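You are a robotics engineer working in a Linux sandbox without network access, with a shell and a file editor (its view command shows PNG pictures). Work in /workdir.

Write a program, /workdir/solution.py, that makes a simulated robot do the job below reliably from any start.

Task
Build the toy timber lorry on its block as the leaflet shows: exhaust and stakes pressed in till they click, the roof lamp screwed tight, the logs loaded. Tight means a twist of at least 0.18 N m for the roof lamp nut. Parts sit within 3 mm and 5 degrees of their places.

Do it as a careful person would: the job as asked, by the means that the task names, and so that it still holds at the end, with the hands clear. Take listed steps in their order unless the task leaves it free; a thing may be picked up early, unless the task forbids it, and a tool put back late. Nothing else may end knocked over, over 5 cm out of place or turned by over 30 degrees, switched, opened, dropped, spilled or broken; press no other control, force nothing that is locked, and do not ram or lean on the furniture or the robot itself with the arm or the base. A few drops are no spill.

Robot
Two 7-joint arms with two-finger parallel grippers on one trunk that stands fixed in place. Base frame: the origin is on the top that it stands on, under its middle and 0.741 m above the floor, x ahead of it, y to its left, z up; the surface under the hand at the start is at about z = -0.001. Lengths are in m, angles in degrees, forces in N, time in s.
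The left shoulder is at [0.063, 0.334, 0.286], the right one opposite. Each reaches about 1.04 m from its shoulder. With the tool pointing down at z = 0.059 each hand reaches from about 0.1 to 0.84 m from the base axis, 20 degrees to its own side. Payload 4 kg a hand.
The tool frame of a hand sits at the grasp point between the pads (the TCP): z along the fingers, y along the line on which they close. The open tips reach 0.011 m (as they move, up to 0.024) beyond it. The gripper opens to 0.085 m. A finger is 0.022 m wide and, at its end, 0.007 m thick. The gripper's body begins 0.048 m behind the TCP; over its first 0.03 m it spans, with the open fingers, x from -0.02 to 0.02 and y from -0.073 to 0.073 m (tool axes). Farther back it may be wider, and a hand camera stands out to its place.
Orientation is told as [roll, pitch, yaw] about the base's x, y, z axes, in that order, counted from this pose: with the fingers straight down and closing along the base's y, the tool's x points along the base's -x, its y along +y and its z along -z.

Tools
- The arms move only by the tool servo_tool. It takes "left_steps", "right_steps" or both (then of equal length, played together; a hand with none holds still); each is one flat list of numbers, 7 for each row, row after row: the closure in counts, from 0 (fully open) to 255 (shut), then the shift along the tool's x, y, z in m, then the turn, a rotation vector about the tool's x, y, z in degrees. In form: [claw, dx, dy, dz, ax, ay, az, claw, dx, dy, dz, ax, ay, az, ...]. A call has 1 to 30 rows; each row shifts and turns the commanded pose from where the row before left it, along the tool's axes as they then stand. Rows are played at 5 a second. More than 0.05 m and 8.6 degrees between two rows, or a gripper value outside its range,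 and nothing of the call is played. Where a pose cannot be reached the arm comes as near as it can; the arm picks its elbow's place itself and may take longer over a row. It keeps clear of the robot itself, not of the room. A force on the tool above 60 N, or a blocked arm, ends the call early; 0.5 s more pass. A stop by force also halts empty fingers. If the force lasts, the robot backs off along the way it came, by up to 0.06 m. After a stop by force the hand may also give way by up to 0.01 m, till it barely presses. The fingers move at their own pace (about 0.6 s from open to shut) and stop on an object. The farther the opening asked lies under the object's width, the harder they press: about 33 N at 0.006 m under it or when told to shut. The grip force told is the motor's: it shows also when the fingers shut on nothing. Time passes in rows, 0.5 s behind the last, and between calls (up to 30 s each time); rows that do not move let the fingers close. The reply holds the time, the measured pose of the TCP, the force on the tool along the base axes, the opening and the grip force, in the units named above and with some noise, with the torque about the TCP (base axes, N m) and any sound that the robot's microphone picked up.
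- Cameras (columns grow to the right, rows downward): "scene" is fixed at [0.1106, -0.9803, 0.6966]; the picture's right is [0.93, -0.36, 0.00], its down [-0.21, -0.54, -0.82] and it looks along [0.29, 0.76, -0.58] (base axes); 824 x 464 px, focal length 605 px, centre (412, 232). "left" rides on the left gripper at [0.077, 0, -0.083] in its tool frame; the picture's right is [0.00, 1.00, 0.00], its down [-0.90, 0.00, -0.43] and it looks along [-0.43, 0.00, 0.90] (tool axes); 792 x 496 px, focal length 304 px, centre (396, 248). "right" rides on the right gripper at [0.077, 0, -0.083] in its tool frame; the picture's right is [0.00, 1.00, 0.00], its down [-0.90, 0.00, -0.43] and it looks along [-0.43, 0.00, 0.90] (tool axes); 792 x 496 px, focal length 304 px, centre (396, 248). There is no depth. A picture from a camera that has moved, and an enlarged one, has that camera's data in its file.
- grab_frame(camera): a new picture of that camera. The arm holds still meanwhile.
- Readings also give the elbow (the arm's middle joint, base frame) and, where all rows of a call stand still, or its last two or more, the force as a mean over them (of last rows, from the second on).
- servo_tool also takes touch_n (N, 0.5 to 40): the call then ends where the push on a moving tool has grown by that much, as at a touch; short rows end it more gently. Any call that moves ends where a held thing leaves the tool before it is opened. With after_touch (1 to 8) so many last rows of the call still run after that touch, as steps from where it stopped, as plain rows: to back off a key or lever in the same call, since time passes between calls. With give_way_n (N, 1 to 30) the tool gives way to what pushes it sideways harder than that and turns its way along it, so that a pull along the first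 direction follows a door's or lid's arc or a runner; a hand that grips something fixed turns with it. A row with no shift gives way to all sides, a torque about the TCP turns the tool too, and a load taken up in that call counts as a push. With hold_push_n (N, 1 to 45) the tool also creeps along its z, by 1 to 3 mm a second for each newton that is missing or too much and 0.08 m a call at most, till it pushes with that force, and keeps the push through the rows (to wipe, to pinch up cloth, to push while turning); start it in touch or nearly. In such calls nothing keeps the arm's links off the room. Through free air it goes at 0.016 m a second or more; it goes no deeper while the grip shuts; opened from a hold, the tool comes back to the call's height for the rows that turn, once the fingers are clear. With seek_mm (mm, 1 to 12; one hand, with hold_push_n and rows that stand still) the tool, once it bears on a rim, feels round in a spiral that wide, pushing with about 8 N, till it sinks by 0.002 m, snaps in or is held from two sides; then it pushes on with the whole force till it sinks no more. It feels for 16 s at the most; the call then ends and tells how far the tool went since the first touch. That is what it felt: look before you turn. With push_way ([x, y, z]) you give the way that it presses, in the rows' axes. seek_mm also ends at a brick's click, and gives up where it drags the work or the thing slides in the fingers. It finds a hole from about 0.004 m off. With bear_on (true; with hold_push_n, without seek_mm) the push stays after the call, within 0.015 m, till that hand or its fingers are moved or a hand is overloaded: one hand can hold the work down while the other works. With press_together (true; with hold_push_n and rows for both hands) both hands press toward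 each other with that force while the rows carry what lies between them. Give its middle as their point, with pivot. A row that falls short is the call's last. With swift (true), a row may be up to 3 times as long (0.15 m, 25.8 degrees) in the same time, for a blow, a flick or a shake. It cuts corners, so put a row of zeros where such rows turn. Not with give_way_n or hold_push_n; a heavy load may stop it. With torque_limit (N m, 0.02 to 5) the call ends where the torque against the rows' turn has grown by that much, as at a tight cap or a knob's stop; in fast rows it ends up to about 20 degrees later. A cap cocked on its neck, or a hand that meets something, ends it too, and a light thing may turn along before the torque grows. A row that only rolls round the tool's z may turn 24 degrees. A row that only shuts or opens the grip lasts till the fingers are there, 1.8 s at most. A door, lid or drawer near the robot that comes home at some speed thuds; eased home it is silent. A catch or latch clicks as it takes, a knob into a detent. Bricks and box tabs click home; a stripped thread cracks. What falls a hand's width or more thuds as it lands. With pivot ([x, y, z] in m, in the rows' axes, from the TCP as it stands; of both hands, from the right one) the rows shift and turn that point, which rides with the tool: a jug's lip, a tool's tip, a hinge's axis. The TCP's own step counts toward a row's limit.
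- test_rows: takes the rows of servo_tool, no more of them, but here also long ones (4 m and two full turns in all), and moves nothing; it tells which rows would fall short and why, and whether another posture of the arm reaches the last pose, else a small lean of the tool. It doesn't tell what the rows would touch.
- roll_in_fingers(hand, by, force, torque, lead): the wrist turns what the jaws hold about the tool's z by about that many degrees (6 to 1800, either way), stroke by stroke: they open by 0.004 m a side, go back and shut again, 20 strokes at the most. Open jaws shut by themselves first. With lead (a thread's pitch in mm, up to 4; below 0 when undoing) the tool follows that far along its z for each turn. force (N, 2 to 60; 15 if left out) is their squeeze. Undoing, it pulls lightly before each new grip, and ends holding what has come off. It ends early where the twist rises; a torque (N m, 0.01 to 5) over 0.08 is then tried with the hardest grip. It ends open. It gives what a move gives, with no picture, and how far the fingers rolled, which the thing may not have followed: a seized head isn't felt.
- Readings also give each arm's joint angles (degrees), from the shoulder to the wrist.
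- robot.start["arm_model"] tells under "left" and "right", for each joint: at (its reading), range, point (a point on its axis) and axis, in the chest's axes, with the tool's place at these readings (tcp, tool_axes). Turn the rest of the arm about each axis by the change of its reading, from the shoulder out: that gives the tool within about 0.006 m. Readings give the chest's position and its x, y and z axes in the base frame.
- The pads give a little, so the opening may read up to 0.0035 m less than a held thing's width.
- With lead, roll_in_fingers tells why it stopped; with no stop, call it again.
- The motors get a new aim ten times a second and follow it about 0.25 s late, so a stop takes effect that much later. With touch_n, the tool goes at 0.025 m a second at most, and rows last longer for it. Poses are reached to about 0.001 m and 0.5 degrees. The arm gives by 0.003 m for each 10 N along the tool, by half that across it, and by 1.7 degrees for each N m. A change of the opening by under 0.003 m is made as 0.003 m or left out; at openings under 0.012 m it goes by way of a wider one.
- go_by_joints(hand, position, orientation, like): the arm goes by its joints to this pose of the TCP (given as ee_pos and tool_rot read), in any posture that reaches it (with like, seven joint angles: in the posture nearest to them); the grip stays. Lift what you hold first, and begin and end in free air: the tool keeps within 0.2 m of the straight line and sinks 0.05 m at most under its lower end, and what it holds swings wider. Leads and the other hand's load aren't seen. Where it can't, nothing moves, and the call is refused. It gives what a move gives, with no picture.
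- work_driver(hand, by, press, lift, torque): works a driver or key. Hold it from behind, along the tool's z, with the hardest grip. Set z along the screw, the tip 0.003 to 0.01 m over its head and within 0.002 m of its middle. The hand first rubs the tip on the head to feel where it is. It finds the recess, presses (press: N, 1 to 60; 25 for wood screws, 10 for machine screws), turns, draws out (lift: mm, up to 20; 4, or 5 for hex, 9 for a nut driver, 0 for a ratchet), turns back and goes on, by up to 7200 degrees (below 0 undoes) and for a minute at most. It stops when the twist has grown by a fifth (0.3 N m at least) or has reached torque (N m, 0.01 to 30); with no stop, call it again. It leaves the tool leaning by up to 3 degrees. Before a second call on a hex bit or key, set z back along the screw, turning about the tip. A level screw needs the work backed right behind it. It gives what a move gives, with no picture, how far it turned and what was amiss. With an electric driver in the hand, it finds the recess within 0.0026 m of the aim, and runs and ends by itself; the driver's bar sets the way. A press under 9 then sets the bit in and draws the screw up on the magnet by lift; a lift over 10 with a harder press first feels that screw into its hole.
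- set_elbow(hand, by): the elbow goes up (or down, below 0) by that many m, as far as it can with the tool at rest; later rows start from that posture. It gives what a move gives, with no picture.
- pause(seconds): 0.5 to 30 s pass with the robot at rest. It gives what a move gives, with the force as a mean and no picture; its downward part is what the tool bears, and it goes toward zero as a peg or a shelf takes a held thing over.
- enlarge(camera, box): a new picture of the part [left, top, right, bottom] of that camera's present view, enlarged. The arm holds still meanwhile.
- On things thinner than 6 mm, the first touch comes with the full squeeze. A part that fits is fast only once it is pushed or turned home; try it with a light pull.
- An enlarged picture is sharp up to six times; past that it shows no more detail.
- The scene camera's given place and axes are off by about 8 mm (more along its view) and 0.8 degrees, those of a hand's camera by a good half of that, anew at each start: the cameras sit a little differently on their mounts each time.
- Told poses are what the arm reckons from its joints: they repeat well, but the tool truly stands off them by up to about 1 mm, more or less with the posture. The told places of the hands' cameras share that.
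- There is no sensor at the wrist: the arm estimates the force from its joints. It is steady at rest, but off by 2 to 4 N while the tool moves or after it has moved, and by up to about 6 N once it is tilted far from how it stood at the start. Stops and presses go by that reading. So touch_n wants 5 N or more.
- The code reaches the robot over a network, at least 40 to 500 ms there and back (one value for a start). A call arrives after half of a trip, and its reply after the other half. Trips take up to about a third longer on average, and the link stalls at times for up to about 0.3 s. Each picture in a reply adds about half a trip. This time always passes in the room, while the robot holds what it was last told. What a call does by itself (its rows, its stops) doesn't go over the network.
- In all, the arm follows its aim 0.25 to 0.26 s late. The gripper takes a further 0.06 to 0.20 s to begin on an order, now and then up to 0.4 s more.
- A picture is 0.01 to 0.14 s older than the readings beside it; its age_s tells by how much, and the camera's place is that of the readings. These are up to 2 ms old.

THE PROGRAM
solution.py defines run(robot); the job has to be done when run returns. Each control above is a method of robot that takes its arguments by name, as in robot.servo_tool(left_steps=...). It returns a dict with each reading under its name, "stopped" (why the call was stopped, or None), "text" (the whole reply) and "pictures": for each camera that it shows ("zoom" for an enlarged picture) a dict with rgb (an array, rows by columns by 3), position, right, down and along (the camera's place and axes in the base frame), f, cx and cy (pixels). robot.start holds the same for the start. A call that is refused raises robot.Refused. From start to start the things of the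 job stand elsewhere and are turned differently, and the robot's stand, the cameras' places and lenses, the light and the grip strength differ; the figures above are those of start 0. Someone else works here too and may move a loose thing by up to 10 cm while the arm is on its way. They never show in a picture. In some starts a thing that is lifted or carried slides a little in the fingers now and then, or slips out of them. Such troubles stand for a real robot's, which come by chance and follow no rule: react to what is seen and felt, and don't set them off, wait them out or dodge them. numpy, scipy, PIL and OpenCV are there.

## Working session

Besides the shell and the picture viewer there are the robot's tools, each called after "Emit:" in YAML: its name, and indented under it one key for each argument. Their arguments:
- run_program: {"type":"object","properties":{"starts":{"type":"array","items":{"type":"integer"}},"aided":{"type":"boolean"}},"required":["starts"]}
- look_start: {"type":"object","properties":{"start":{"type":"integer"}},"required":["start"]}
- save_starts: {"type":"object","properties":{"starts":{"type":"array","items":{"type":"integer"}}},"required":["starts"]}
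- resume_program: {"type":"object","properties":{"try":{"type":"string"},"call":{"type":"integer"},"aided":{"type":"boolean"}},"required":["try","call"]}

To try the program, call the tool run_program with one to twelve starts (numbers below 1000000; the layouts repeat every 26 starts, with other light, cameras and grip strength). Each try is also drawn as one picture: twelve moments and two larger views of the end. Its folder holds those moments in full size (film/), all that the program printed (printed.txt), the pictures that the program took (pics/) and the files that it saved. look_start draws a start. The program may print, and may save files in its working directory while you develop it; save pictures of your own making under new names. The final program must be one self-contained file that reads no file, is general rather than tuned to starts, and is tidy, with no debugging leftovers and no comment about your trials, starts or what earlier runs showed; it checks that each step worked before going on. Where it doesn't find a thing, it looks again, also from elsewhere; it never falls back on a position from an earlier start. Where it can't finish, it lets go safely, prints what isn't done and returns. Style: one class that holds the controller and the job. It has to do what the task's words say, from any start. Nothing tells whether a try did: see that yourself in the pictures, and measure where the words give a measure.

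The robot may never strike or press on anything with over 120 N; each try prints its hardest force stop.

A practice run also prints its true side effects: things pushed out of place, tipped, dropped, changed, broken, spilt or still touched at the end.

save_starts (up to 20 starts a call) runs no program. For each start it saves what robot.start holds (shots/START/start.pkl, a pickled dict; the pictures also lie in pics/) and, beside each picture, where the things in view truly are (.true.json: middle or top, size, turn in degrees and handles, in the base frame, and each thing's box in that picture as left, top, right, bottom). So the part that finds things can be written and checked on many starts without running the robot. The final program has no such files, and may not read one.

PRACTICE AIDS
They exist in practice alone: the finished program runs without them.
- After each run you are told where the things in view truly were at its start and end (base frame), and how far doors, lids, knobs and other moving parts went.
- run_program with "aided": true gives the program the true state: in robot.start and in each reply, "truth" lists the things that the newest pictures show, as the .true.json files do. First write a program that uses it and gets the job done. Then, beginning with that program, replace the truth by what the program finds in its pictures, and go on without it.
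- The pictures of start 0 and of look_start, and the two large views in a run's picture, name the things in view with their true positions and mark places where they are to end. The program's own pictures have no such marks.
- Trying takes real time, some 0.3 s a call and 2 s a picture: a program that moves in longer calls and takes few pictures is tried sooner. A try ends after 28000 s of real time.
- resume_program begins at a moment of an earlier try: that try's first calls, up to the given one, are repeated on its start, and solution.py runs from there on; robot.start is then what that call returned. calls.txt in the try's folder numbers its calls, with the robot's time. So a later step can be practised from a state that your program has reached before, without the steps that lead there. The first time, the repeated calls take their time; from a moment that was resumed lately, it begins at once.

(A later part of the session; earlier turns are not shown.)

```bash
cd /workdir; cat dev/src/70_job.py dev/src/90_dev.py dev/src/main.py dev/build.sh; cat dev/lib.py
```

```text
    # ------------------------------------------------------------ choosing a grip

    def stances(self, hand, tools, lift, upright):
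        """A first cost for each of an array of tool poses: infinite where the arm cannot hold it or lift from it."""
        lean = np.degrees(np.arccos(np.clip(-tools[..., 2, 2], -1, 1)))
        slope = np.degrees(np.arcsin(np.clip(np.abs(tools[..., 2, 1]), 0, 1)))
        cost, possible = np.full(lean.shape, np.inf), (lean < 62) & (slope < 36)
        if possible.any():
            joints, margin = posture(self.arms[hand], [tools[possible], raised(tools[possible], lift)])
            cost[possible] = np.where(margin.min(axis=0) > 4, strain(joints, margin).max(axis=0), np.inf)
        for other, pose in self.avoided:
            if other == hand:
                cost[(np.abs(tools[..., :3, 3] - pose[:3, 3]).max(axis=-1) < 0.02)
                     & (np.abs(tools[..., :3, :3] - pose[:3, :3]).max(axis=(-1, -2)) < 0.25)] = np.inf
        return cost + lean / 15 * upright + slope / 5

    def crowding(self, hand, tool, width, opening, bodies):
        """A cost for how little room the hand has on its way to a tool pose; infinite where it would touch."""
        gap = self.room_for(hand, tool, width, bodies, far=6 * MM)
        for lift in (0, 0.012, 0.03, 0.06, 0.1):
            if gap > 0.8 * MM:
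                gap = min(gap, self.room_for(hand, backed(tool, lift), opening, bodies, far=6 * MM))
        return 0.1 * (6 - gap / MM) ** 2 if gap > 0.8 * MM else np.inf

    def best_stance(self, hand, tools, costs, width, plays, bodies, limit):
        """The cheapest of the tool poses, room included: its cost, its index and the opening for the fingers."""
        best = (limit, None, None)
        for i in np.argsort(costs)[:40]:
            for rank, play in enumerate(plays):
                if costs[i] + rank * 0.7 < best[0]:
                    cost = costs[i] + rank * 0.7 + self.crowding(hand, tools[i], width, min(width + play, OPEN), bodies)
                    if cost < best[0]:
                        best = (cost, i, min(width + play, OPEN))
        return best

    def plan(self, thing, goals, extra=0.0, lift=0.04, upright=1.0, hands=HANDS):
        """The best hand and grip to take a part up and put it at one of the goal poses, or None."""
        grips, bodies = grips_of(thing.kind), self.bodies(thing)
        starts = thing.pose @ symmetries(thing.kind)
        picks, puts = starts @ grips.poses[:, None], goals @ grips.poses[:, None]
        options = []
        for hand in hands:
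            pick_costs = self.stances(hand, picks, 0.07, 1.0)
            useful = np.flatnonzero(np.isfinite(pick_costs).any(axis=1))
            put_costs = self.stances(hand, puts[useful], lift, upright) + extra
            for g, costs in zip(useful, put_costs):
                own = grips.costs[g] + 0.3 * (hand in self.parked)
                options.append((own + pick_costs[g].min() + costs.min(), own, hand, g, pick_costs[g], costs))
        best = SimpleNamespace(cost=1000.0)
        for count, (least, own, hand, g, pick_costs, put_costs) in enumerate(sorted(options, key=lambda option: option[0])):
            if least > best.cost - 0.05 or count > (60 if best.cost < 1000 else 400):
                break
            width, model = grips.widths[g], hand_model(round(grips.widths[g] / MM) + 7)
            if clearance(apply(grips.poses[g], model.points), model.radii, [(thing.shape, np.eye(4))]) < 2.4 * MM:
                continue
            pick, i, opening = self.best_stance(hand, picks[g], pick_costs, width, (0.014, 7 * MM), bodies,
                                                best.cost - own - put_costs.min())
            if i is not None:
                put, j, _ = self.best_stance(hand, puts[g], put_costs, width, (6 * MM,), bodies, best.cost - own - pick)
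                if j is not None:
                    best = SimpleNamespace(cost=own + pick + put, hand=hand, grip=grips.poses[g], width=width, opening=opening,
                                           tool=picks[g, i], goal=goals[j])
        self.log("plan", thing.kind, *([best.hand, "%.1f" % best.cost, "grip", pp(best.grip), "pick", pp(best.tool), "put", pp(best.goal @ best.grip), round(best.opening / MM)] if best.cost < 1000 else ["NONE"]))  #DBG
        return best if best.cost < 1000 else None

    # ------------------------------------------------------------ taking a part up

    def go_to(self, hand, tool):
        """Travels to a pose that the plan needs; where the arm cannot, later plans keep away from it."""
        try:
            self.travel(hand, tool)
        except Unreached:
            self.avoided.append((hand, tool))
            raise

    def free(self, hand, tool, room=0.012):
        load = None if self.held is None else apply(self.held.in_hand, skin_of(self.held.kind))
        return posture(self.arms[hand], tool)[1] > 4 and self.room_for(hand, tool, self.width(hand), self.bodies(), load) > room

    def hover_over(self, thing, hand, tool):
        """A pose over the grip from which the hand's camera sees the part."""
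        top = apply(thing.pose, thing.shape.box)[:, 2].max()
        for height in (0.045, 0.03, 0.015):
            hover = backed(tool, max(min(top, tool[2, 3] + 0.04) + height + finger_reach(self.width(hand)) - tool[2, 3], 0.04))
            if posture(self.arms[hand], hover)[1] > 4:
                break
        return hover

    def side_view(self, thing, hand, tool):
        """A view of a part from beside the line of the grip, with the hand turned as for the grip."""
        heart, span = apply(thing.pose, thing.shape.heart), max(0.21, 2.6 * thing.shape.size)
        poses = [pose_of(tool[:3, :3], heart - tool[:3, :3] @ (far * span * unit(SIGHT + (x, y, 0)) + self.mounts[hand][:3, 3]))
                 for far in (1, 1.3) for x, y in ((0, 0.4), (0, -0.4), (0.2, 0), (-0.25, 0.4), (-0.25, -0.4))]
        for pose in poses:
            if self.free(hand, pose, 0.02):
                self.travel(hand, pose)
                self.settle()
                return self.photograph(hand, self.around(thing))
        return self.look_at(heart, span, self.around(thing), hands=[hand])

    def take(self, thing, choose):
        """Looks closely at a part, grips it as the chooser plans and lifts it."""
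        plan = choose(HANDS)
        if plan is None:
            return None
        hand = plan.hand
        self.set_fingers(hand, plan.opening)
        views = [self.side_view(thing, hand, plan.tool)]
        seen = self.refit(thing, views)
        if seen and not thing.clear and thing.kind == "bonnet":
            self.inspect(thing)
        for _ in range(3):
            if not seen:
                self.lose(thing, thing.pose[:3, 3])
                raise Trouble(f"the {thing.kind} is not where it was")
            plan = choose([hand])
            if plan is None:
                return None
            hover = self.hover_over(thing, hand, plan.tool)
            if len(views) > 1 and self.arrived(hand, hover, 0.02, 12):
                break
            self.go_to(hand, hover)
            self.settle()
            views = [views[0], self.photograph(hand, self.around(thing))]
            seen = self.refit(thing, views, 6 * MM)
            if seen and not thing.clear:
                self.inspect(thing)
        if abs(self.width(hand) - plan.opening) > 2 * MM:
            self.set_fingers(hand, plan.opening)
        self.follow(hand, [backed(plan.tool, 0.035)], 0.012, 4)
        self.follow(hand, [backed(plan.tool, 0.03)])
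        stopped = self.follow(hand, [plan.tool], 4 * MM, touch_n=10)
        if not self.arrived(hand, plan.tool, 2.5 * MM):
            if not stopped:
                self.avoided.append((hand, plan.tool))
            self.follow(hand, [backed(self.tool(hand), 0.06)], 0.015)
            raise Trouble(f"the fingers do not get down to the {thing.kind}")
        self.set_fingers(hand, 0)
        self.log("gripped", thing.kind, "width %.1f of %.1f" % (self.width(hand) / MM, plan.width / MM), "off", pp(inverse(plan.tool) @ self.tool(hand)), self.reading[hand + "_grip_force"])  #DBG
        if not -5 * MM < self.width(hand) - plan.width < 2.5 * MM:
            self.set_fingers(hand, plan.opening)
            self.follow(hand, [backed(self.tool(hand), 0.06)], 0.015)
            raise Trouble(f"the fingers have not got the {thing.kind}")
        missed = inverse(self.tool(hand)) @ plan.tool
        thing.in_hand, thing.width, thing.hand = shift(missed[0, 3], 0, missed[2, 3]) @ inverse(plan.grip), plan.width, hand
        self.held = thing
        self.follow(hand, [raised(self.tool(hand), 0.015)], 5 * MM)
        self.follow(hand, [raised(self.tool(hand), 0.03)], 0.015)
        self.check_hold(hand)
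        return plan

    def check_hold(self, hand):
        """Notices a part that has slipped out of the fingers, and looks for it."""
        thing = self.held
        if thing and thing.hand == hand and self.width(hand) < thing.width - 6 * MM:
            self.held, near = None, self.tool(hand)[:3, 3]
            self.log("DROPPED", thing.kind, near)  #DBG
            self.follow(hand, [raised(self.tool(hand), 0.05)], 0.015)
            self.set_fingers(hand, 0.06)
            self.lose(thing, near)
            raise Trouble(f"the {thing.kind} slipped out")

    def fit_in_hand(self, view):
        """Fits the held part to a view and notes how it lies in the hand."""
        thing, tool = self.held, view.tool
        pose = tool @ thing.in_hand
        found = fit(thing.shape, pose, [view], [2 * MM, 0.3 * MM, 2 * MM, 1, 4, 1], reach=2 * MM, axes=tool)
        if found.share < 0.7:
            poses = [tool @ turn(Y, angle) @ thing.in_hand for angle in np.arange(-12, 13) * min(0.15 / thing.shape.size, 3)]
            shifts = grid(np.arange(-12, 13) * MM, [0], np.arange(-8, 17, 2) * MM) @ tool[:3, :3].T
            start = best_match(thing.shape, poses, shifts, [view], 1.2 * MM)[0]
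            found = max(found, fit(thing.shape, start, [view], [4 * MM, 0.3 * MM, 4 * MM, 1, 6, 1], reach=2 * MM, axes=tool),
                        key=lambda one: one.share)
        self.log("in hand", thing.kind, pp(inverse(tool) @ found.pose @ inverse(thing.in_hand)), "%.2f" % found.share)  #DBG
        if found.share > 0.45:
            thing.in_hand = inverse(tool) @ found.pose
        return found.share > 0.45

    def let_go(self, hand, rise=0.07):
        thing, self.held = self.held, None
        thing.pose = self.tool(hand) @ thing.in_hand
        self.set_fingers(hand, thing.width + 6 * MM)
        self.follow(hand, [backed(self.tool(hand), 0.03)], 8 * MM)
        self.follow(hand, [raised(self.tool(hand), rise - 0.03)], 0.02)

    # ------------------------------------------------------------ putting a part on the lorry

    def seat(self, step):
        """Where the step's part belongs, going by the part that takes it."""
        _, host, place, _ = step
        return self.of_kind(host)[0].pose @ shift(*np.subtract(place, ORIGINS[host]) * MM)

    def fit_lorry(self, views, host):
        """Fits the block with what is built on it, and then the part that takes the next one."""
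        built = [thing for thing in self.things if thing.placed]
        block, rigid = self.of_kind("block")[0], [thing for thing in built if thing.kind not in SPINS]
        whole = merged([(thing.shape, np.array(ORIGINS[thing.kind]) * MM) for thing in rigid])
        others, level = self.screens(*rigid), [5 * MM, 5 * MM, 0.5 * MM, 0.1, 0.1, 3]
        found = fit(whole, block.pose, views, level, others, 3 * MM)
        if found.share < 0.7:
            poses = [block.pose @ turn(Z, angle) for angle in range(-8, 9)]
            start = best_match(whole, poses, square(0.03, 2 * MM), views, 2 * MM, others, 150)[0]
            found = max(found, fit(whole, start, views, level, others, 3 * MM), key=lambda one: one.share)
        self.log("lorry", pp(inverse(block.pose) @ found.pose), "%.2f" % found.share)  #DBG
        if found.share < 0.5:
            return False
        moved = found.pose @ inverse(block.pose)
        for thing in built:
            thing.pose = moved @ thing.pose
        host = self.of_kind(host)[0]
        if len(rigid) > 1:
            found = fit(host.shape, block.pose @ shift(*np.array(ORIGINS[host.kind]) * MM), views,
                        [0.4 * MM, 0.4 * MM, 0.1 * MM, 0.05, 0.05, 0.3], self.screens(host), MM)
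            self.log("host", host.kind, pp(inverse(block.pose) @ found.pose), "%.2f" % found.share)  #DBG
            host.pose = found.pose
        return True

    def held_view(self, hand, seat):
        """A view of the held part together with its seat."""
        self.settle()
        self.check_hold(hand)
        thing = self.held
        view = self.photograph(hand, np.r_[apply(self.tool(hand) @ thing.in_hand, corners(thing.shape.low - 0.012, thing.shape.high + 0.012)),
                                           apply(seat, corners((-0.045, -0.04, 0), (0.045, 0.04, 0.01)))])
        if not self.fit_in_hand(view):
            raise Trouble(f"the {thing.kind} is not to be seen in the hand")
        view.covers.append((thing.shape, view.tool @ thing.in_hand))
        return view

    def line_up(self, hand, step, spin):
        """Brings the held part over its seat by sight, and tells the tool pose that seats it."""
        thing, above, views = self.held, step[3] * MM + 0.012, []
        hover = raised(self.seat(step) @ spin @ inverse(thing.in_hand), above)
        asides = [raised(shift(*(hover[:3, :2] @ way) * (1, 1, 0)) @ hover, up) for up in (0.015, 0.05)
                  for way in ((-0.03, 0.06), (-0.03, -0.06), (0, 0.06), (0, -0.06), (-0.06, 0))]
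        for pose in [pose for pose in asides if self.free(hand, pose)][:1]:
            self.go_to(hand, pose)
            views.append(self.held_view(hand, self.seat(step)))
            if not self.fit_lorry(views, step[1]):
                raise Trouble("the block is not where it was")
        for _ in range(3):
            self.go_to(hand, raised(self.seat(step) @ spin @ inverse(thing.in_hand), above))
            views = views[:1] + [self.held_view(hand, self.seat(step))]
            if not self.fit_lorry(views, step[1]):
                raise Trouble("the block is not where it was")
            tool = self.seat(step) @ spin @ inverse(thing.in_hand)
            if self.arrived(hand, raised(tool, above), 4 * MM, 3):
                break
        return tool

    def lower(self, hand, tool, depth):
        """Lowers the tool to a pose until it bears, and tells how far above that pose it has stopped."""
        for _ in range(2):
            self.follow(hand, [raised(tool, depth + 4 * MM)], 4 * MM, 2)
        self.log("  over", pp(inverse(raised(tool, depth + 4 * MM)) @ self.tool(hand)), self.reading[hand + "_contact_force"])  #DBG
        self.follow(hand, [raised(tool, -2.5 * MM)], 1.5 * MM if depth < 0.02 else 2.5 * MM, touch_n=8)
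        self.check_hold(hand)
        self.log("  down", pp(inverse(tool) @ self.tool(hand)), self.reading[hand + "_contact_force"], self.reading[hand + "_ft_torque"])  #DBG
        return self.tool(hand)[2, 3] - tool[2, 3]

    def press(self, hand):
        for force in (15, 30, 45):
            self.command("servo_tool", **{hand + "_steps": [self.claws[hand], 0, 0, 0, 0, 0, 0] * 8}, hold_push_n=force)
            self.log("  press", force, pp(self.tool(hand)), self.reading[hand + "_contact_force"], self.reading["text"])  #DBG
            if "click" in self.reading["text"]:
                return True
        return False

    def mount(self, step):
        kind, _, _, depth = step
        thing = min((thing for thing in self.of_kind(kind) if not thing.placed),
                    key=lambda thing: offset(thing.pose, self.seat(step))[0])
        drops = np.array([0, 6, 10, 13, 16] if kind == "log" else [0]) * MM

        def choose(hands):
            goals = np.concatenate([raised(self.seat(step), drop) @ symmetries(kind) for drop in drops])
            return self.plan(thing, goals, np.repeat(drops / MM / 3, len(symmetries(kind))), depth * MM + 0.02,
                             {"nut": 1000, "stake": 2, "exhaust": 2}.get(kind, 1), hands)

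        plan = self.take(thing, choose)
        if plan is None:
            raise Trouble("no plan")
        hand, spin = plan.hand, inverse(self.seat(step)) @ plan.goal
        for _ in range(3):
            tool = self.line_up(hand, step, spin)
            short = self.lower(hand, tool, depth * MM)
            if short < (7 * MM if kind in ("stake", "exhaust") else 12 * MM if kind == "nut" else 2.5 * MM):
                break
            self.follow(hand, [raised(tool, depth * MM + 0.012)], 6 * MM)
        if kind in ("stake", "exhaust"):
            self.press(hand)
        if kind == "nut":
            for _ in range(3):
                reply = self.command("roll_in_fingers", hand=hand, by=1800, force=20, torque=0.3, lead=1.5)
                self.log(reply["text"])  #DBG
                if reply["stopped"]:
                    break
        self.let_go(hand)
        thing.placed = True
        self.settle()
        view = self.photograph(hand, self.around(thing, 0.03))
        found = fit(thing.shape, self.seat(step), [view], [2 * MM] * 3 + [3] * 3, self.screens(thing), 3 * MM)
        self.log("PLACED", kind, pp(inverse(self.seat(step)) @ found.pose), "%.2f" % found.share)  #DBG
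        thing.pose = self.seat(step)

    def build(self):
        self.wake()
        self.survey()
        block = self.of_kind("block")[0]
        self.inspect(block)
        block.placed = True
        for step in STEPS:
            for _ in range(3):
                try:
                    self.log("=== STEP", step)  #DBG
                    self.mount(step)
                    break
                except Trouble as trouble:
                    self.log("TROUBLE", trouble)  #DBG
                    if self.held:
                        return
            else:
                return
        for hand in HANDS:
            self.park(hand)

import pickle,time
np.set_printoptions(precision=3,suppress=True,linewidth=200)
def pp(T): return '(%s | %s)'%(' '.join('%.1f'%x for x in T[:3,3]*1e3),' '.join('%.1f'%x for x in Rotation.from_matrix(T[:3,:3]).as_euler('xyz',degrees=True)))
import warnings;warnings.filterwarnings('ignore',message='Gimbal')
NAMES={'building block':'block','lorry underframe':'underframe','lorry wheel set':'wheel set','lorry deck':'deck','lorry bonnet':'bonnet','lorry cab':'cab','roof lamp nut':'nut','exhaust stack':'exhaust','yellow log stake':'stake','toy log':'log'}
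class Dev(LorryBuilder):
    def __init__(s,robot):
        s.logf=open('log.txt','w');s.nview=0;s.ncall=0;s.truth={};s.t0=time.time()
        super().__init__(robot);s.note_truth(robot.start)
    def log(s,*a): print('[%d %.0fs c%.0f]'%(s.ncall,s.reading['clock'],time.process_time()),*a,file=s.logf,flush=True)
    def note_truth(s,r):
        for t in r.get('truth') or []:
            s.truth[(t['name'],tuple(t['centre']))]=t
        if r.get('truth'): s.lasttruth=r['truth']
    def log_call(s,name,args,reply):
        s.ncall+=1;s.note_truth(reply)
        extra=reply['text'].split('clock')[0].strip()
        if name not in('enlarge','grab_frame') and (reply.get('stopped') or len(extra)>60): s.log('  >',name,'|',reply.get('stopped'),'|',extra[:400])
    def save(s,name,picture,**k):
        cv2.imwrite(name+'.png',picture['rgb'][:,:,::-1])
        pickle.dump(dict(pic={a:b for a,b in picture.items() if a!='rgb'},read={a:b for a,b in s.reading.items() if a not in('pictures','text','arm_model')},truth=getattr(s,'lasttruth',None),**k),open(name+'.pkl','wb'))
    def log_view(s,hand,picture,view):
        view.n=s.nview;s.save('v%03d'%s.nview,picture,camera=view.camera,tool=view.tool,hand=hand,width=s.width(hand));s.nview+=1
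    def log_pads(s,hand,picture): s.save('pads_%s%d'%(hand,s.ncall),picture,hand=hand)
    def error(s,thing,pose=None):
        pose=thing.pose if pose is None else pose;c=apply(pose,thing.shape.centre)
        T=[t for t in s.truth.values() if NAMES.get(t['name'])==thing.kind]
        if not T: return ''
        t=min(T,key=lambda t:np.linalg.norm(c-t['centre']))
        return 'err %s yaw %.0f tilt %s'%(((c-t['centre'])*1e3).round(1),(np.degrees(np.arctan2(pose[1,0],pose[0,0]))-t['yaw'])%360-180,t['tilt'])

def run(robot):
    b=Dev(robot)
    try: b.build()
    except Exception:
        import traceback;b.log(traceback.format_exc());print('CRASH')
    finally: pickle.dump(list(b.truth.values()),open('truth.pkl','wb'))
#!/bin/bash
# build.sh main  -> dev build with that main; build.sh final -> stripped
cd /workdir/dev/src
if [ "$1" = final ]; then cat [0-8]*.py | grep -v '#DBG$' > ../../solution.py; cat final.py >> ../../solution.py
else cat [0-9]*.py $1.py > ../../solution.py; fi
cd ../..; python -c "exec(open('solution.py').read())" && wc -l solution.py
import sys,pickle,glob,os,time
exec(''.join(open(f).read() for f in sorted(glob.glob('/workdir/dev/src/[0-8]*.py'))))
np.set_printoptions(precision=2,suppress=True,linewidth=190)
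def loadv(f):
    f=f[:-4] if f[-4:] in('.pkl','.png') else f
    d=pickle.load(open(f+'.pkl','rb'));p=dict(d['pic']);p['rgb']=cv2.imread(f+'.png')[:,:,::-1]
    v=make_view(p,d['camera'],[(hand_model(round(d['width']/MM)),d['tool'])]);v.raw=p['rgb'];v.d=d;v.tool=d['tool'];v.name=f;return v
def overlay(v,bodies,others=(),im=None,col=(255,255,0),r=7):
    im=np.ascontiguousarray(v.raw[:,:,::-1]).copy() if im is None else im
    for sh,T in bodies:
        own,px,n,sc=edge_samples(v,sh,T,others,3000)
        for p in px: cv2.circle(im,tuple(int(round(a*8)) for a in p),r,col,-1,cv2.LINE_AA,3)
    return im
def sheet(ims,cols,sc,out='/workdir/dev/m.png'):
    h=max(i.shape[0] for i in ims);w=max(i.shape[1] for i in ims)
    ims=[cv2.copyMakeBorder(i,0,h-i.shape[0],0,w-i.shape[1],0) for i in ims]
    ims=ims+[np.zeros_like(ims[0])]*(-len(ims)%cols)
    M=np.vstack([np.hstack(ims[i:i+cols]) for i in range(0,len(ims),cols)])
    cv2.imwrite(out,cv2.resize(M,None,fx=sc,fy=sc,interpolation=cv2.INTER_AREA))
def tri(*obs):
    A=np.zeros((3,3));b=np.zeros(3)
    for v,px in obs:
        d=unit(rays_through(v,px));P=np.eye(3)-np.outer(d,d);A+=P;b+=P@v.camera[:3,3]
    return np.linalg.solve(A,b)
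def rtool(r,h):
    a=r[h+'_tool_rot'];return tool_pose(r[h+'_ee_pos'],a[2],a[1],a[0])
def pp(T): return '%s %s'%((T[:3,3]*1e3).round(1),Rotation.from_matrix(T[:3,:3]).as_euler('xyz',degrees=True).round(1))
import json
NAMES={'building block':'block','lorry underframe':'underframe','lorry wheel set':'wheel set','lorry deck':'deck','lorry bonnet':'bonnet','lorry cab':'cab','roof lamp nut':'nut','exhaust stack':'exhaust','yellow log stake':'stake','toy log':'log'}
def shot_truth(s):
    seen={}
    for f in sorted(glob.glob(f'/workdir/shots/{s}/pics/*.true.json')):
        for t in json.load(open(f))['things']: seen[(t['name'],tuple(t['centre']))]=t
    return list(seen.values())
def true_board(T):
    st=[t for t in T if 'stake' in t['name']];ex=[t for t in T if 'exhaust' in t['name']]
    if len(st)==4: R=turn(Z,st[0]['yaw']);return shift(*np.mean([t['centre'] for t in st],0))@R@shift(-.251,.095,-.027)
    return shift(*ex[0]['centre'])@turn(Z,ex[0]['yaw'])@shift(.3,-.122,-.040)
def survey_views(run): return [loadv(f) for f in sorted(glob.glob(run+'/v00[0-5].pkl'))]
def run_truth(run,s):
    T={(t['name'],tuple(t['centre'])):t for t in shot_truth(s%26)} if not os.path.exists(run+'/truth.pkl') else {}
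    if os.path.exists(run+'/truth.pkl'): T={(t['name'],tuple(t['centre'])):t for t in pickle.load(open(run+'/truth.pkl','rb'))}
    return list(T.values())
def truth_pose(t):
    k=NAMES[t['name']];sh=SHAPES[k];R=turn(Z,t['yaw']+180)
    if k=='nut' and t['tilt']>60: R=R@turn(Y,t['tilt'])
    return k,shift(*t['centre'])@R@shift(*-sh.centre)
```

```bash
cd /workdir; grep -v '^\(left\|right\|chest\)' runs/012_start2/log.txt | cut -c1-260 | head -150
```

```text
[7 17s c1] pads right [ 1.331  4.689 -1.936 -0.023 -0.077 -0.168] 0.9385128789313251 0.9362202168681282
[12 31s c1] pads left [-2.409  1.369  7.223  0.265 -0.395 -0.24 ] 0.9357385323593672 0.9146042964497001
[12 31s c1] board [ 0.35 -0.02  0.01] [ -0.  -0. -93.] 0.86917293
[16 44s c1] board [0.35 0.   0.01] [  0.   0. -90.] 0.8735066
[21 61s c2] board [0.35 0.   0.01] [  0.   0. -90.] 0.88664144
[24 67s c2] board [ 0.35 -0.01  0.01] [ -0.  -0. -93.] 0.8896753
[27 71s c2] board [ 0.34 -0.01  0.01] [ -0.  -0. -93.] 0.8959207
[30 76s c2] board [ 0.34 -0.01  0.01] [ -0.  -0. -93.] 1.1223077
[36 96s c3] board [ 0.34 -0.01  0.01] [ -0.  -0. -93.] 1.1398007
[36 96s c4] board (344.3 -7.9 2.6 | -0.0 -0.0 -91.6) 0.9013505766744143 leaflet (3.8 193.1 -3.6 | 60.4 -0.0 1.8) 0.963019956588091
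[36 96s c6] found block (329.0 -5.1 2.1 | 0.3 0.1 88.4) 0.96 1.21 err [ 0.1  1.9 -1.4] yaw 0 tilt 0
[36 96s c8] found deck (223.1 -4.1 4.7 | 0.6 0.5 88.4) 0.92 1.17 err [ 1.2 -0.1  1.1] yaw 0 tilt 0
[36 96s c10] found underframe (434.2 -11.1 4.8 | -0.3 -0.0 -98.1) 0.85 1.10 err [0.4 0.9 1.3] yaw -0 tilt 0
[36 96s c20] found bonnet (164.1 169.7 -4.8 | 0.2 14.9 -168.3) 0.89 1.14 err [-1.1 -0.1 -4.6] yaw -0 tilt 16
[36 96s c21] found wheel set (370.5 176.5 24.6 | 0.3 2.1 130.1) 0.81 1.06 err [-0.5 -0.5 -2.4] yaw 0 tilt 26
[36 96s c21] found wheel set (412.6 382.3 25.6 | -0.5 2.2 94.4) 0.79 1.04 err [ 0.6  0.3 -1.4] yaw 0 tilt 17
[36 96s c21] found wheel set (206.9 342.2 27.3 | -0.1 -5.3 6.1) 0.77 1.02 err [-1.1  1.2  0.3] yaw 0 tilt 28
[36 96s c23] found log (379.5 -380.7 9.4 | 6.8 0.2 146.7) 0.93 1.18 err [ 0.5  0.3 -2.6] yaw -0 tilt 11
[36 96s c23] found log (121.6 -50.0 0.7 | -13.9 -0.1 51.9) 0.82 1.07 err [-0.4 -1.  -1.3] yaw 180 tilt 0
[36 96s c23] found log (504.3 -294.6 -0.9 | 14.3 3.0 47.8) 0.55 0.80 err [  5.3  -3.6 -12.9] yaw -2 tilt 11
[36 96s c25] found nut (266.1 383.5 2.6 | 0.3 -0.7 -0.0) 0.96 1.21 err [-1.1  1.5 -1.4] yaw -150 tilt 0
[36 96s c26] found stake (244.2 -189.6 4.8 | -0.0 0.0 -91.6) 0.97 1.22 err [ 0.2 -0.6 -1.2] yaw -180 tilt 0
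[36 96s c26] found stake (243.2 -234.0 5.0 | 0.1 -0.1 -91.6) 0.96 1.21 err [ 0.1 -1.  -1. ] yaw -180 tilt 0
[36 96s c26] found stake (241.6 -276.1 4.7 | -0.0 0.2 -91.6) 0.95 1.20 err [-0.4  0.9 -1.3] yaw -180 tilt 0
[36 96s c26] found stake (240.4 -320.3 4.7 | -0.1 -0.1 -91.6) 0.97 1.22 err [ 0.4  0.7 -1.3] yaw -180 tilt 0
[36 96s c26] found exhaust (475.3 288.9 4.2 | -0.1 0.0 -91.6) 0.90 1.15 
[40 126s c26] refit block (328.3 -6.8 1.1 | 0.0 0.0 88.4) share 0.95 colour 0.89 [223, 188] err [-0.7  0.2 -2.4] yaw 0 tilt 0
[44 132s c27] refit block (328.4 -5.2 3.3 | 0.0 -0.0 88.4) share 0.94 colour 0.88 [441] err [-0.6  1.8 -0.2] yaw 0 tilt 0
[44 132s c27] === STEP ('underframe', 'block', (0, 0, 30), 9)
[44 132s c27] plan underframe right 0.5 grip (5.0 0.0 28.1 | 180.0 0.0 0.0) pick (433.6 -16.0 32.9 | 179.7 -0.0 -98.1) put (328.5 -0.2 61.4 | -180.0 -0.0 88.4) 54
[49 146s c27] refit underframe (434.1 -12.1 2.5 | -0.0 -0.0 -98.1) share 0.88 colour 0.78 [188, -28] err [ 0.1 -0.1 -1. ] yaw -0 tilt 0
[49 146s c27] plan underframe right 0.6 grip (5.0 0.0 28.1 | 180.0 0.0 0.0) pick (433.4 -17.0 30.6 | 180.0 -0.0 -98.1) put (328.5 -0.2 61.4 | -180.0 -0.0 88.4) 54
[53 151s c27] refit underframe (434.0 -12.0 2.6 | -0.0 -0.0 -98.1) share 0.89 colour 0.81 [382] err [-0.   0.1 -0.9] yaw -0 tilt 0
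[53 151s c27] plan underframe right 0.6 grip (5.0 0.0 28.1 | 180.0 0.0 0.0) pick (433.3 -16.9 30.7 | 180.0 -0.0 -98.1) put (328.5 -0.2 61.4 | -180.0 -0.0 88.4) 54
[57 157s c27] gripped underframe width 40.0 of 40.0 off (0.2 -0.3 0.5 | 0.2 -0.4 0.1) 31.0
[62 168s c28] in hand underframe (0.3 -0.2 -0.2 | -0.3 0.4 -0.1) 0.92
[62 168s c28] lorry (-1.6 -0.3 -0.4 | 0.0 -0.0 0.1) 0.94
[66 172s c28] in hand underframe (-0.0 0.0 0.1 | -0.0 -0.0 -0.0) 0.91
[66 172s c28] lorry (-0.6 0.6 -1.6 | 0.1 -0.0 -0.1) 0.95
[68 175s c28]   over (0.2 0.3 -0.5 | -0.1 -0.1 0.2) [0.0, -1.7, 0.5]
[69 178s c28]   > servo_tool | stopped in row 11 (right hand): the force on the tool changed by as much as was asked; the commanded pose now lies on the row's line, as far along as the tool got | 
[69 178s c28]   down (0.1 0.3 -1.5 | -0.0 -0.0 0.2) [0.0, -0.2, 0.7] [0.38, 0.04, 0.2]
[74 183s c28] PLACED underframe (0.5 0.2 1.8 | 0.1 -0.2 -0.2) 0.87
[74 183s c28] === STEP ('wheel set', 'underframe', (72, 0, 45), 14)
[74 183s c28] plan wheel set right 2.3 grip (0.0 37.9 36.5 | 180.0 0.0 180.0) pick (398.7 202.1 60.9 | -179.7 2.1 130.1) put (368.1 69.8 82.2 | -179.9 9.9 88.5) 27
[79 190s c29] refit wheel set (369.0 177.0 26.1 | -180.0 0.0 -49.8) share 0.82 colour 0.74 [92] err [-2.   0.  -0.9] yaw -180 tilt 26
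[79 190s c29] plan wheel set right 1.8 grip (-10.8 37.9 33.6 | 180.0 -30.0 0.0) pick (335.2 158.3 60.6 | 180.0 -0.0 130.2) put (292.5 73.0 80.9 | -179.9 -0.1 88.5) 27
[83 194s c29] refit wheel set (369.1 177.2 26.0 | -180.0 0.0 -49.8) share 0.83 colour 0.76 [177] err [-1.9  0.2 -1. ] yaw -180 tilt 26
[83 194s c30] plan wheel set right 1.8 grip (10.8 37.9 33.6 | 180.0 -30.0 180.0) pick (393.1 207.4 60.5 | 180.0 0.0 130.2) put (368.1 70.9 80.8 | -179.9 -0.1 88.5) 27
[86 199s c30] refit wheel set (369.9 177.6 25.7 | 180.0 0.0 -49.8) share 0.82 colour 0.76 [175] err [-1.1  0.6 -1.3] yaw -180 tilt 26
[86 199s c31] plan wheel set right 1.8 grip (-10.8 37.9 33.6 | 180.0 -30.0 0.0) pick (336.2 158.9 60.2 | -180.0 -0.0 130.2) put (292.5 73.0 80.9 | -179.9 -0.1 88.5) 27
[89 202s c31] refit wheel set (369.0 177.1 25.9 | -180.0 0.0 -49.8) share 0.82 colour 0.76 [173] err [-2.   0.1 -1.1] yaw -180 tilt 26
[93 209s c31] gripped wheel set width 14.1 of 13.3 off (0.6 0.2 -0.6 | -0.2 0.0 0.1) 30.9
[99 216s c31] in hand wheel set (-0.4 -0.0 -0.1 | 0.1 0.1 -0.2) 0.79
[99 216s c31] lorry (0.7 -0.2 -0.5 | 0.1 -0.3 -0.1) 0.79
[99 216s c31] host underframe (0.1 0.0 30.2 | -0.0 -0.1 -0.0) 0.81
[103 221s c31] in hand wheel set (0.0 -0.0 -0.1 | 0.0 0.1 0.0) 0.77
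[103 221s c31] lorry (-0.4 0.0 0.2 | 0.1 -0.2 0.0) 0.79
[103 221s c31] host underframe (0.1 0.1 30.3 | -0.1 -0.0 -0.0) 0.82
[105 224s c31]   over (0.0 -0.1 0.1 | -0.3 -0.3 0.0) [1.5, 1.9, 0.9]
[106 227s c31]   > servo_tool | stopped in row 14 (right hand): the force on the tool changed by as much as was asked; the commanded pose now lies on the row's line, as far along as the tool got | 
[106 227s c31]   down (0.5 0.0 -0.8 | -0.2 -0.0 0.0) [0.1, 0.6, 4.1] [0.11, 0.18, 0.21]
[111 232s c31] PLACED wheel set (1.0 0.4 0.8 | -0.6 0.1 0.0) 0.81
[111 232s c31] === STEP ('wheel set', 'underframe', (-30, 0, 45), 14)
[111 232s c32] plan wheel set right 1.3 grip (0.0 37.9 36.5 | 180.0 0.0 180.0) pick (213.9 305.0 63.8 | 179.9 4.7 6.1) put (365.5 -38.8 82.2 | -179.7 -0.5 88.3) 27
[115 239s c32] refit wheel set (207.6 340.8 26.5 | 179.9 0.0 -174.0) share 0.82 colour 0.74 [90] err [-0.4 -0.2 -0.5] yaw -180 tilt 28
[115 239s c32] plan wheel set right 0.9 grip (0.0 37.9 36.5 | 180.0 0.0 180.0) pick (211.6 303.1 62.9 | -179.9 0.0 6.0) put (365.5 -38.8 82.2 | -179.7 -0.5 88.3) 27
[119 243s c32] refit wheel set (207.7 340.9 25.7 | 179.8 6.2 -174.0) share 0.78 colour 0.73 [153] err [-0.3 -0.1 -1.3] yaw 180 tilt 28
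[119 243s c32] plan wheel set right 1.0 grip (0.0 37.9 36.5 | 180.0 0.0 180.0) pick (211.7 303.2 62.2 | -179.8 0.0 6.0) put (365.5 -38.8 82.2 | -179.7 -0.5 88.3) 27
[123 249s c32] gripped wheel set width 14.1 of 13.3 off (-0.4 0.1 0.1 | -0.3 -0.2 -0.3) 30.5
[129 260s c33] in hand wheel set (1.5 0.2 0.1 | 0.4 -2.0 0.0) 0.85
[129 260s c33] lorry (1.0 -0.1 2.5 | -0.6 -0.0 -0.2) 0.92
[129 260s c33] host underframe (-0.0 0.0 30.1 | 0.0 0.0 -0.1) 0.91
[133 264s c33] in hand wheel set (2.3 0.1 0.2 | 0.1 -3.7 0.1) 0.81
[133 264s c33] lorry (-0.5 0.1 -1.1 | -0.0 -0.1 -0.0) 0.90
[133 264s c33] host underframe (0.1 -0.1 30.1 | 0.1 0.1 -0.0) 0.89
[137 268s c33] in hand wheel set (-2.8 0.0 0.4 | 0.1 4.2 0.1) 0.85
[137 268s c33] lorry (-0.0 0.2 0.2 | -0.0 -0.1 -0.0) 0.91
[137 268s c33] host underframe (0.0 -0.1 30.1 | 0.1 0.1 -0.0) 0.90
[141 272s c33] in hand wheel set (2.7 -0.0 0.0 | -0.0 -4.1 -0.1) 0.82
[141 272s c33] lorry (-0.5 -0.0 -0.1 | -0.0 0.0 -0.0) 0.89
[141 272s c33] host underframe (0.1 -0.1 30.1 | 0.1 0.1 -0.0) 0.89
[143 274s c33]   over (-0.6 0.6 -0.7 | 0.1 -0.0 -0.1) [0.7, 0.3, 0.7]
[144 278s c33]   > servo_tool | stopped in row 15 (right hand): the force on the tool changed by as much as was asked; the commanded pose now lies on the row's line, as far along as the tool got | 
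[144 278s c33]   down (1.1 0.0 -0.3 | -0.2 -0.1 0.3) [-0.1, 0.1, 2.9] [0.1, 0.1, 0.01]
[149 283s c33] PLACED wheel set (0.8 0.8 0.4 | 1.0 0.0 -0.2) 0.75
[149 283s c33] === STEP ('wheel set', 'underframe', (-82, 0, 45), 14)
[149 283s c34] plan wheel set left 2.0 grip (0.0 37.9 36.5 | 180.0 0.0 0.0) pick (449.9 386.6 62.5 | -179.5 -2.2 -85.6) put (363.0 -91.0 83.4 | -179.8 0.6 -91.9) 27
[156 301s c34] refit wheel set (412.5 382.5 27.3 | 179.9 -0.1 -85.5) share 0.82 colour 0.69 [92] err [0.5 0.5 0.3] yaw -180 tilt 17
[156 301s c34] plan wheel set left 1.4 grip (0.0 37.9 36.5 | 180.0 0.0 0.0) pick (450.3 385.5 63.8 | 179.9 0.0 -85.5) put (363.0 -91.0 83.4 | -179.8 0.6 -91.9) 27
[159 304s c34] refit wheel set (412.4 382.3 27.0 | 179.9 -6.2 -85.5) share 0.82 colour 0.68 [173] err [0.4 0.3 0. ] yaw -179 tilt 17
[159 304s c34] plan wheel set left 1.4 grip (0.0 37.9 36.5 | 180.0 0.0 0.0) pick (450.2 385.3 63.4 | 179.9 0.0 -85.5) put (363.0 -91.0 83.4 | -179.8 0.6 -91.9) 27
[163 310s c34] gripped wheel set width 14.1 of 13.3 off (0.1 -0.2 0.3 | 0.2 0.1 -0.1) 30.8
[169 320s c35] in hand wheel set (0.1 -0.2 1.2 | -0.8 -1.1 -0.1) 0.80
[169 320s c35] lorry (0.7 -1.4 0.3 | -0.1 0.3 0.0) 0.93
[169 320s c35] host underframe (0.0 -0.0 30.1 | -0.0 0.0 -0.0) 0.96
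[173 325s c35] in hand wheel set (0.0 -0.0 -0.1 | 0.1 0.1 0.0) 0.82
[173 325s c35] lorry (0.2 0.2 -0.1 | -0.0 0.1 -0.0) 0.92
[173 325s c35] host underframe (-0.1 -0.1 30.1 | 0.0 0.1 -0.1) 0.96
[175 327s c35]   over (0.2 -0.6 -0.8 | -0.5 0.0 -0.0) [0.6, -0.1, 1.3]
[176 331s c35]   down (1.0 0.6 -0.6 | 0.0 0.2 -0.0) [1.0, 0.8, 7.0] [-0.01, 0.29, 0.18]
[181 336s c35] PLACED wheel set (-1.0 1.0 0.7 | 0.6 -0.0 -0.1) 0.82
[181 336s c35] === STEP ('deck', 'underframe', (0, 0, 52), 77)
[181 336s c35] plan deck right 2.9 grip (16.0 0.0 22.3 | 180.0 0.0 0.0) pick (223.8 12.0 26.8 | -179.4 0.5 88.4) put (329.4 9.4 77.2 | 179.6 -0.1 88.1) 65
[189 357s c36] refit deck (221.3 -3.2 4.0 | 0.0 -0.0 88.5) share 0.91 colour 0.85 [203, 33] err [-0.7  0.8  0.5] yaw 1 tilt 0
[189 357s c36] plan deck right 1.9 grip (16.0 0.0 22.3 | 180.0 0.0 0.0) pick (221.7 12.8 26.3 | -180.0 -0.0 88.5) put (329.4 9.4 77.2 | 179.6 -0.1 88.1) 72
[193 363s c36] refit deck (221.3 -3.7 3.5 | 0.0 -0.0 88.5) share 0.92 colour 0.68 [393] err [-0.7  0.3 -0. ] yaw 0 tilt 0
[193 363s c36] plan deck right 2.2 grip (16.0 0.0 22.3 | 180.0 0.0 0.0) pick (221.7 12.3 25.8 | -180.0 -0.0 88.5) put (329.4 9.4 77.2 | 179.6 -0.1 88.1) 72
[198 371s c36] gripped deck width 57.9 of 58.0 off (-0.2 0.6 0.2 | 0.1 0.2 -0.0) 31.1
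[203 378s c36] in hand deck (-0.2 -0.1 0.1 | 0.0 0.0 0.1) 0.95
[203 378s c36] lorry (-0.3 1.1 0.3 | 0.1 0.1 -0.1) 0.76
[203 378s c36] host underframe (0.0 0.1 30.0 | 0.0 0.0 -0.1) 0.73
[207 382s c36] in hand deck (0.0 -0.0 -0.0 | 0.0 0.0 0.0) 0.96
[207 382s c36] lorry (0.1 -0.1 0.2 | 0.1 -0.0 -0.0) 0.75
[207 382s c36] host underframe (0.0 0.0 30.0 | 0.0 0.0 -0.1) 0.74
[209 385s c37]   over (0.4 0.1 -0.9 | 0.1 0.0 -0.0) [-0.5, 0.3, 2.0]
[210 387s c37]   > servo_tool | stopped in row 10 (right hand): the force on the tool changed by as much as was asked; the commanded pose now lies on the row's line, as far along as the tool got | 
[210 387s c37]   down (0.2 0.1 -64.5 | 0.0 0.3 -0.1) [1.4, 1.5, 1.1] [-0.2, 0.34, 0.22]
[214 392s c37] in hand deck (-0.6 0.1 -0.1 | 0.1 2.0 -0.0) 0.93
[214 392s c37] lorry (0.0 0.3 -0.1 | 0.1 -0.1 -0.0) 0.75
[214 392s c37] host underframe (0.0 0.1 30.0 | 0.0 -0.0 -0.1) 0.73
[218 396s c37] in hand deck (0.0 -0.0 -0.0 | 0.0 0.0 -0.0) 0.95
[218 396s c37] lorry (0.1 0.0 -0.0 | 0.0 -0.0 -0.0) 0.75
[218 396s c37] host underframe (0.0 0.0 30.0 | 0.0 -0.0 -0.1) 0.73
[220 398s c37]   over (-0.0 0.6 -0.1 | -0.1 -0.0 -0.1) [0.5, 0.1, 1.4]
[221 401s c37]   > servo_tool | stopped in row 10 (right hand): the force on the tool changed by as much as was asked; the commanded pose now lies on the row's line, as far along as the tool got | 
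[221 401s c37]   down (-2.1 0.5 -64.5 | 0.1 0.1 -0.2) [0.3, -0.6, -0.4] [0.23, 0.26, 0.17]
[225 406s c37] in hand deck (-0.8 0.0 -0.2 | 0.1 2.7 -0.0) 0.93
[225 406s c37] lorry (-0.0 -0.3 -0.0 | -0.0 -0.0 0.0) 0.72
[225 406s c37] host underframe (-0.0 0.1 30.0 | 0.0 -0.0 -0.0) 0.71
[229 410s c37] in hand deck (-0.0 -0.0 -0.0 | 0.0 0.0 -0.0) 0.94
[229 410s c37] lorry (0.0 -0.0 -0.0 | -0.0 -0.0 0.0) 0.72
[229 410s c37] host underframe (0.0 0.0 30.0 | 0.0 -0.0 -0.0) 0.71
[231 412s c37]   over (-0.4 -0.5 -0.3 | -0.1 -0.1 0.3) [0.9, -0.3, 1.7]
[232 415s c37]   > servo_tool | stopped in row 10 (right hand): the force on the tool changed by as much as was asked; the commanded pose now lies on the row's line, as far along as the tool got | 
[232 415s c37]   down (-4.8 -0.0 -64.0 | -0.2 0.2 0.3) [2.3, 0.7, -1.2] [0.03, 0.41, 0.15]
[238 423s c37] PLACED deck (-0.0 -0.0 1.2 | 0.2 -0.3 0.5) 0.93
[238 423s c37] === STEP ('exhaust', 'deck', (9, -19, 54), 10)
[238 423s c37] plan exhaust left 0.8 grip (0.0 0.0 54.0 | 180.0 0.0 0.0) pick (475.3 288.9 58.2 | 180.0 0.1 -31.6) put (347.2 1.5 111.1 | 180.0 -0.3 68.0) 28
[244 438s c38] refit exhaust (474.5 288.8 4.7 | -0.0 -0.0 3.7) share 0.94 colour 0.86 [49] 
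[244 438s c38] plan exhaust left 0.5 grip (0.0 0.0 54.0 | 180.0 0.0 180.0) pick (474.4 288.8 58.7 | -180.0 -0.0 -36.3) put (347.2 1.5 111.1 | -180.0 0.3 -112.0) 28
[247 441s c38] refit exhaust (474.7 289.0 4.8 | -0.0 -0.0 1.4) share 0.93 colour 0.85 [95] 
[247 441s c38] plan exhaust left 0.5 grip (0.0 0.0 54.0 | 180.0 0.0 180.0) pick (474.6 289.0 58.8 | -180.0 -0.0 -58.6) put (347.2 1.5 111.1 | -180.0 0.3 -112.0) 28
[250 446s c38] refit exhaust (474.8 289.3 4.9 | -0.0 -0.0 3.4) share 0.94 colour 0.83 [98] 
[250 446s c38] plan exhaust left 0.5 grip (0.0 0.0 54.0 | 180.0 0.0 180.0) pick (474.8 289.3 58.9 | -180.0 -0.0 -76.6) put (347.2 1.5 111.1 | -180.0 0.3 -112.0) 28
[253 449s c38] refit exhaust (474.8 289.4 5.0 | -0.0 -0.0 1.6) share 0.94 colour 0.82 [98] 
[257 455s c38] gripped exhaust width 13.6 of 14.0 off (0.7 -0.9 -0.4 | 0.1 0.2 0.1) 30.7
[262 462s c39] in hand exhaust (-1.6 0.1 2.8 | -0.4 0.4 0.0) 0.73
[262 462s c39] lorry (-0.6 -0.5 0.2 | 0.5 0.2 0.3) 0.92
[262 462s c39] host deck (-0.2 -0.1 52.2 | 0.0 0.0 0.0) 0.91
```

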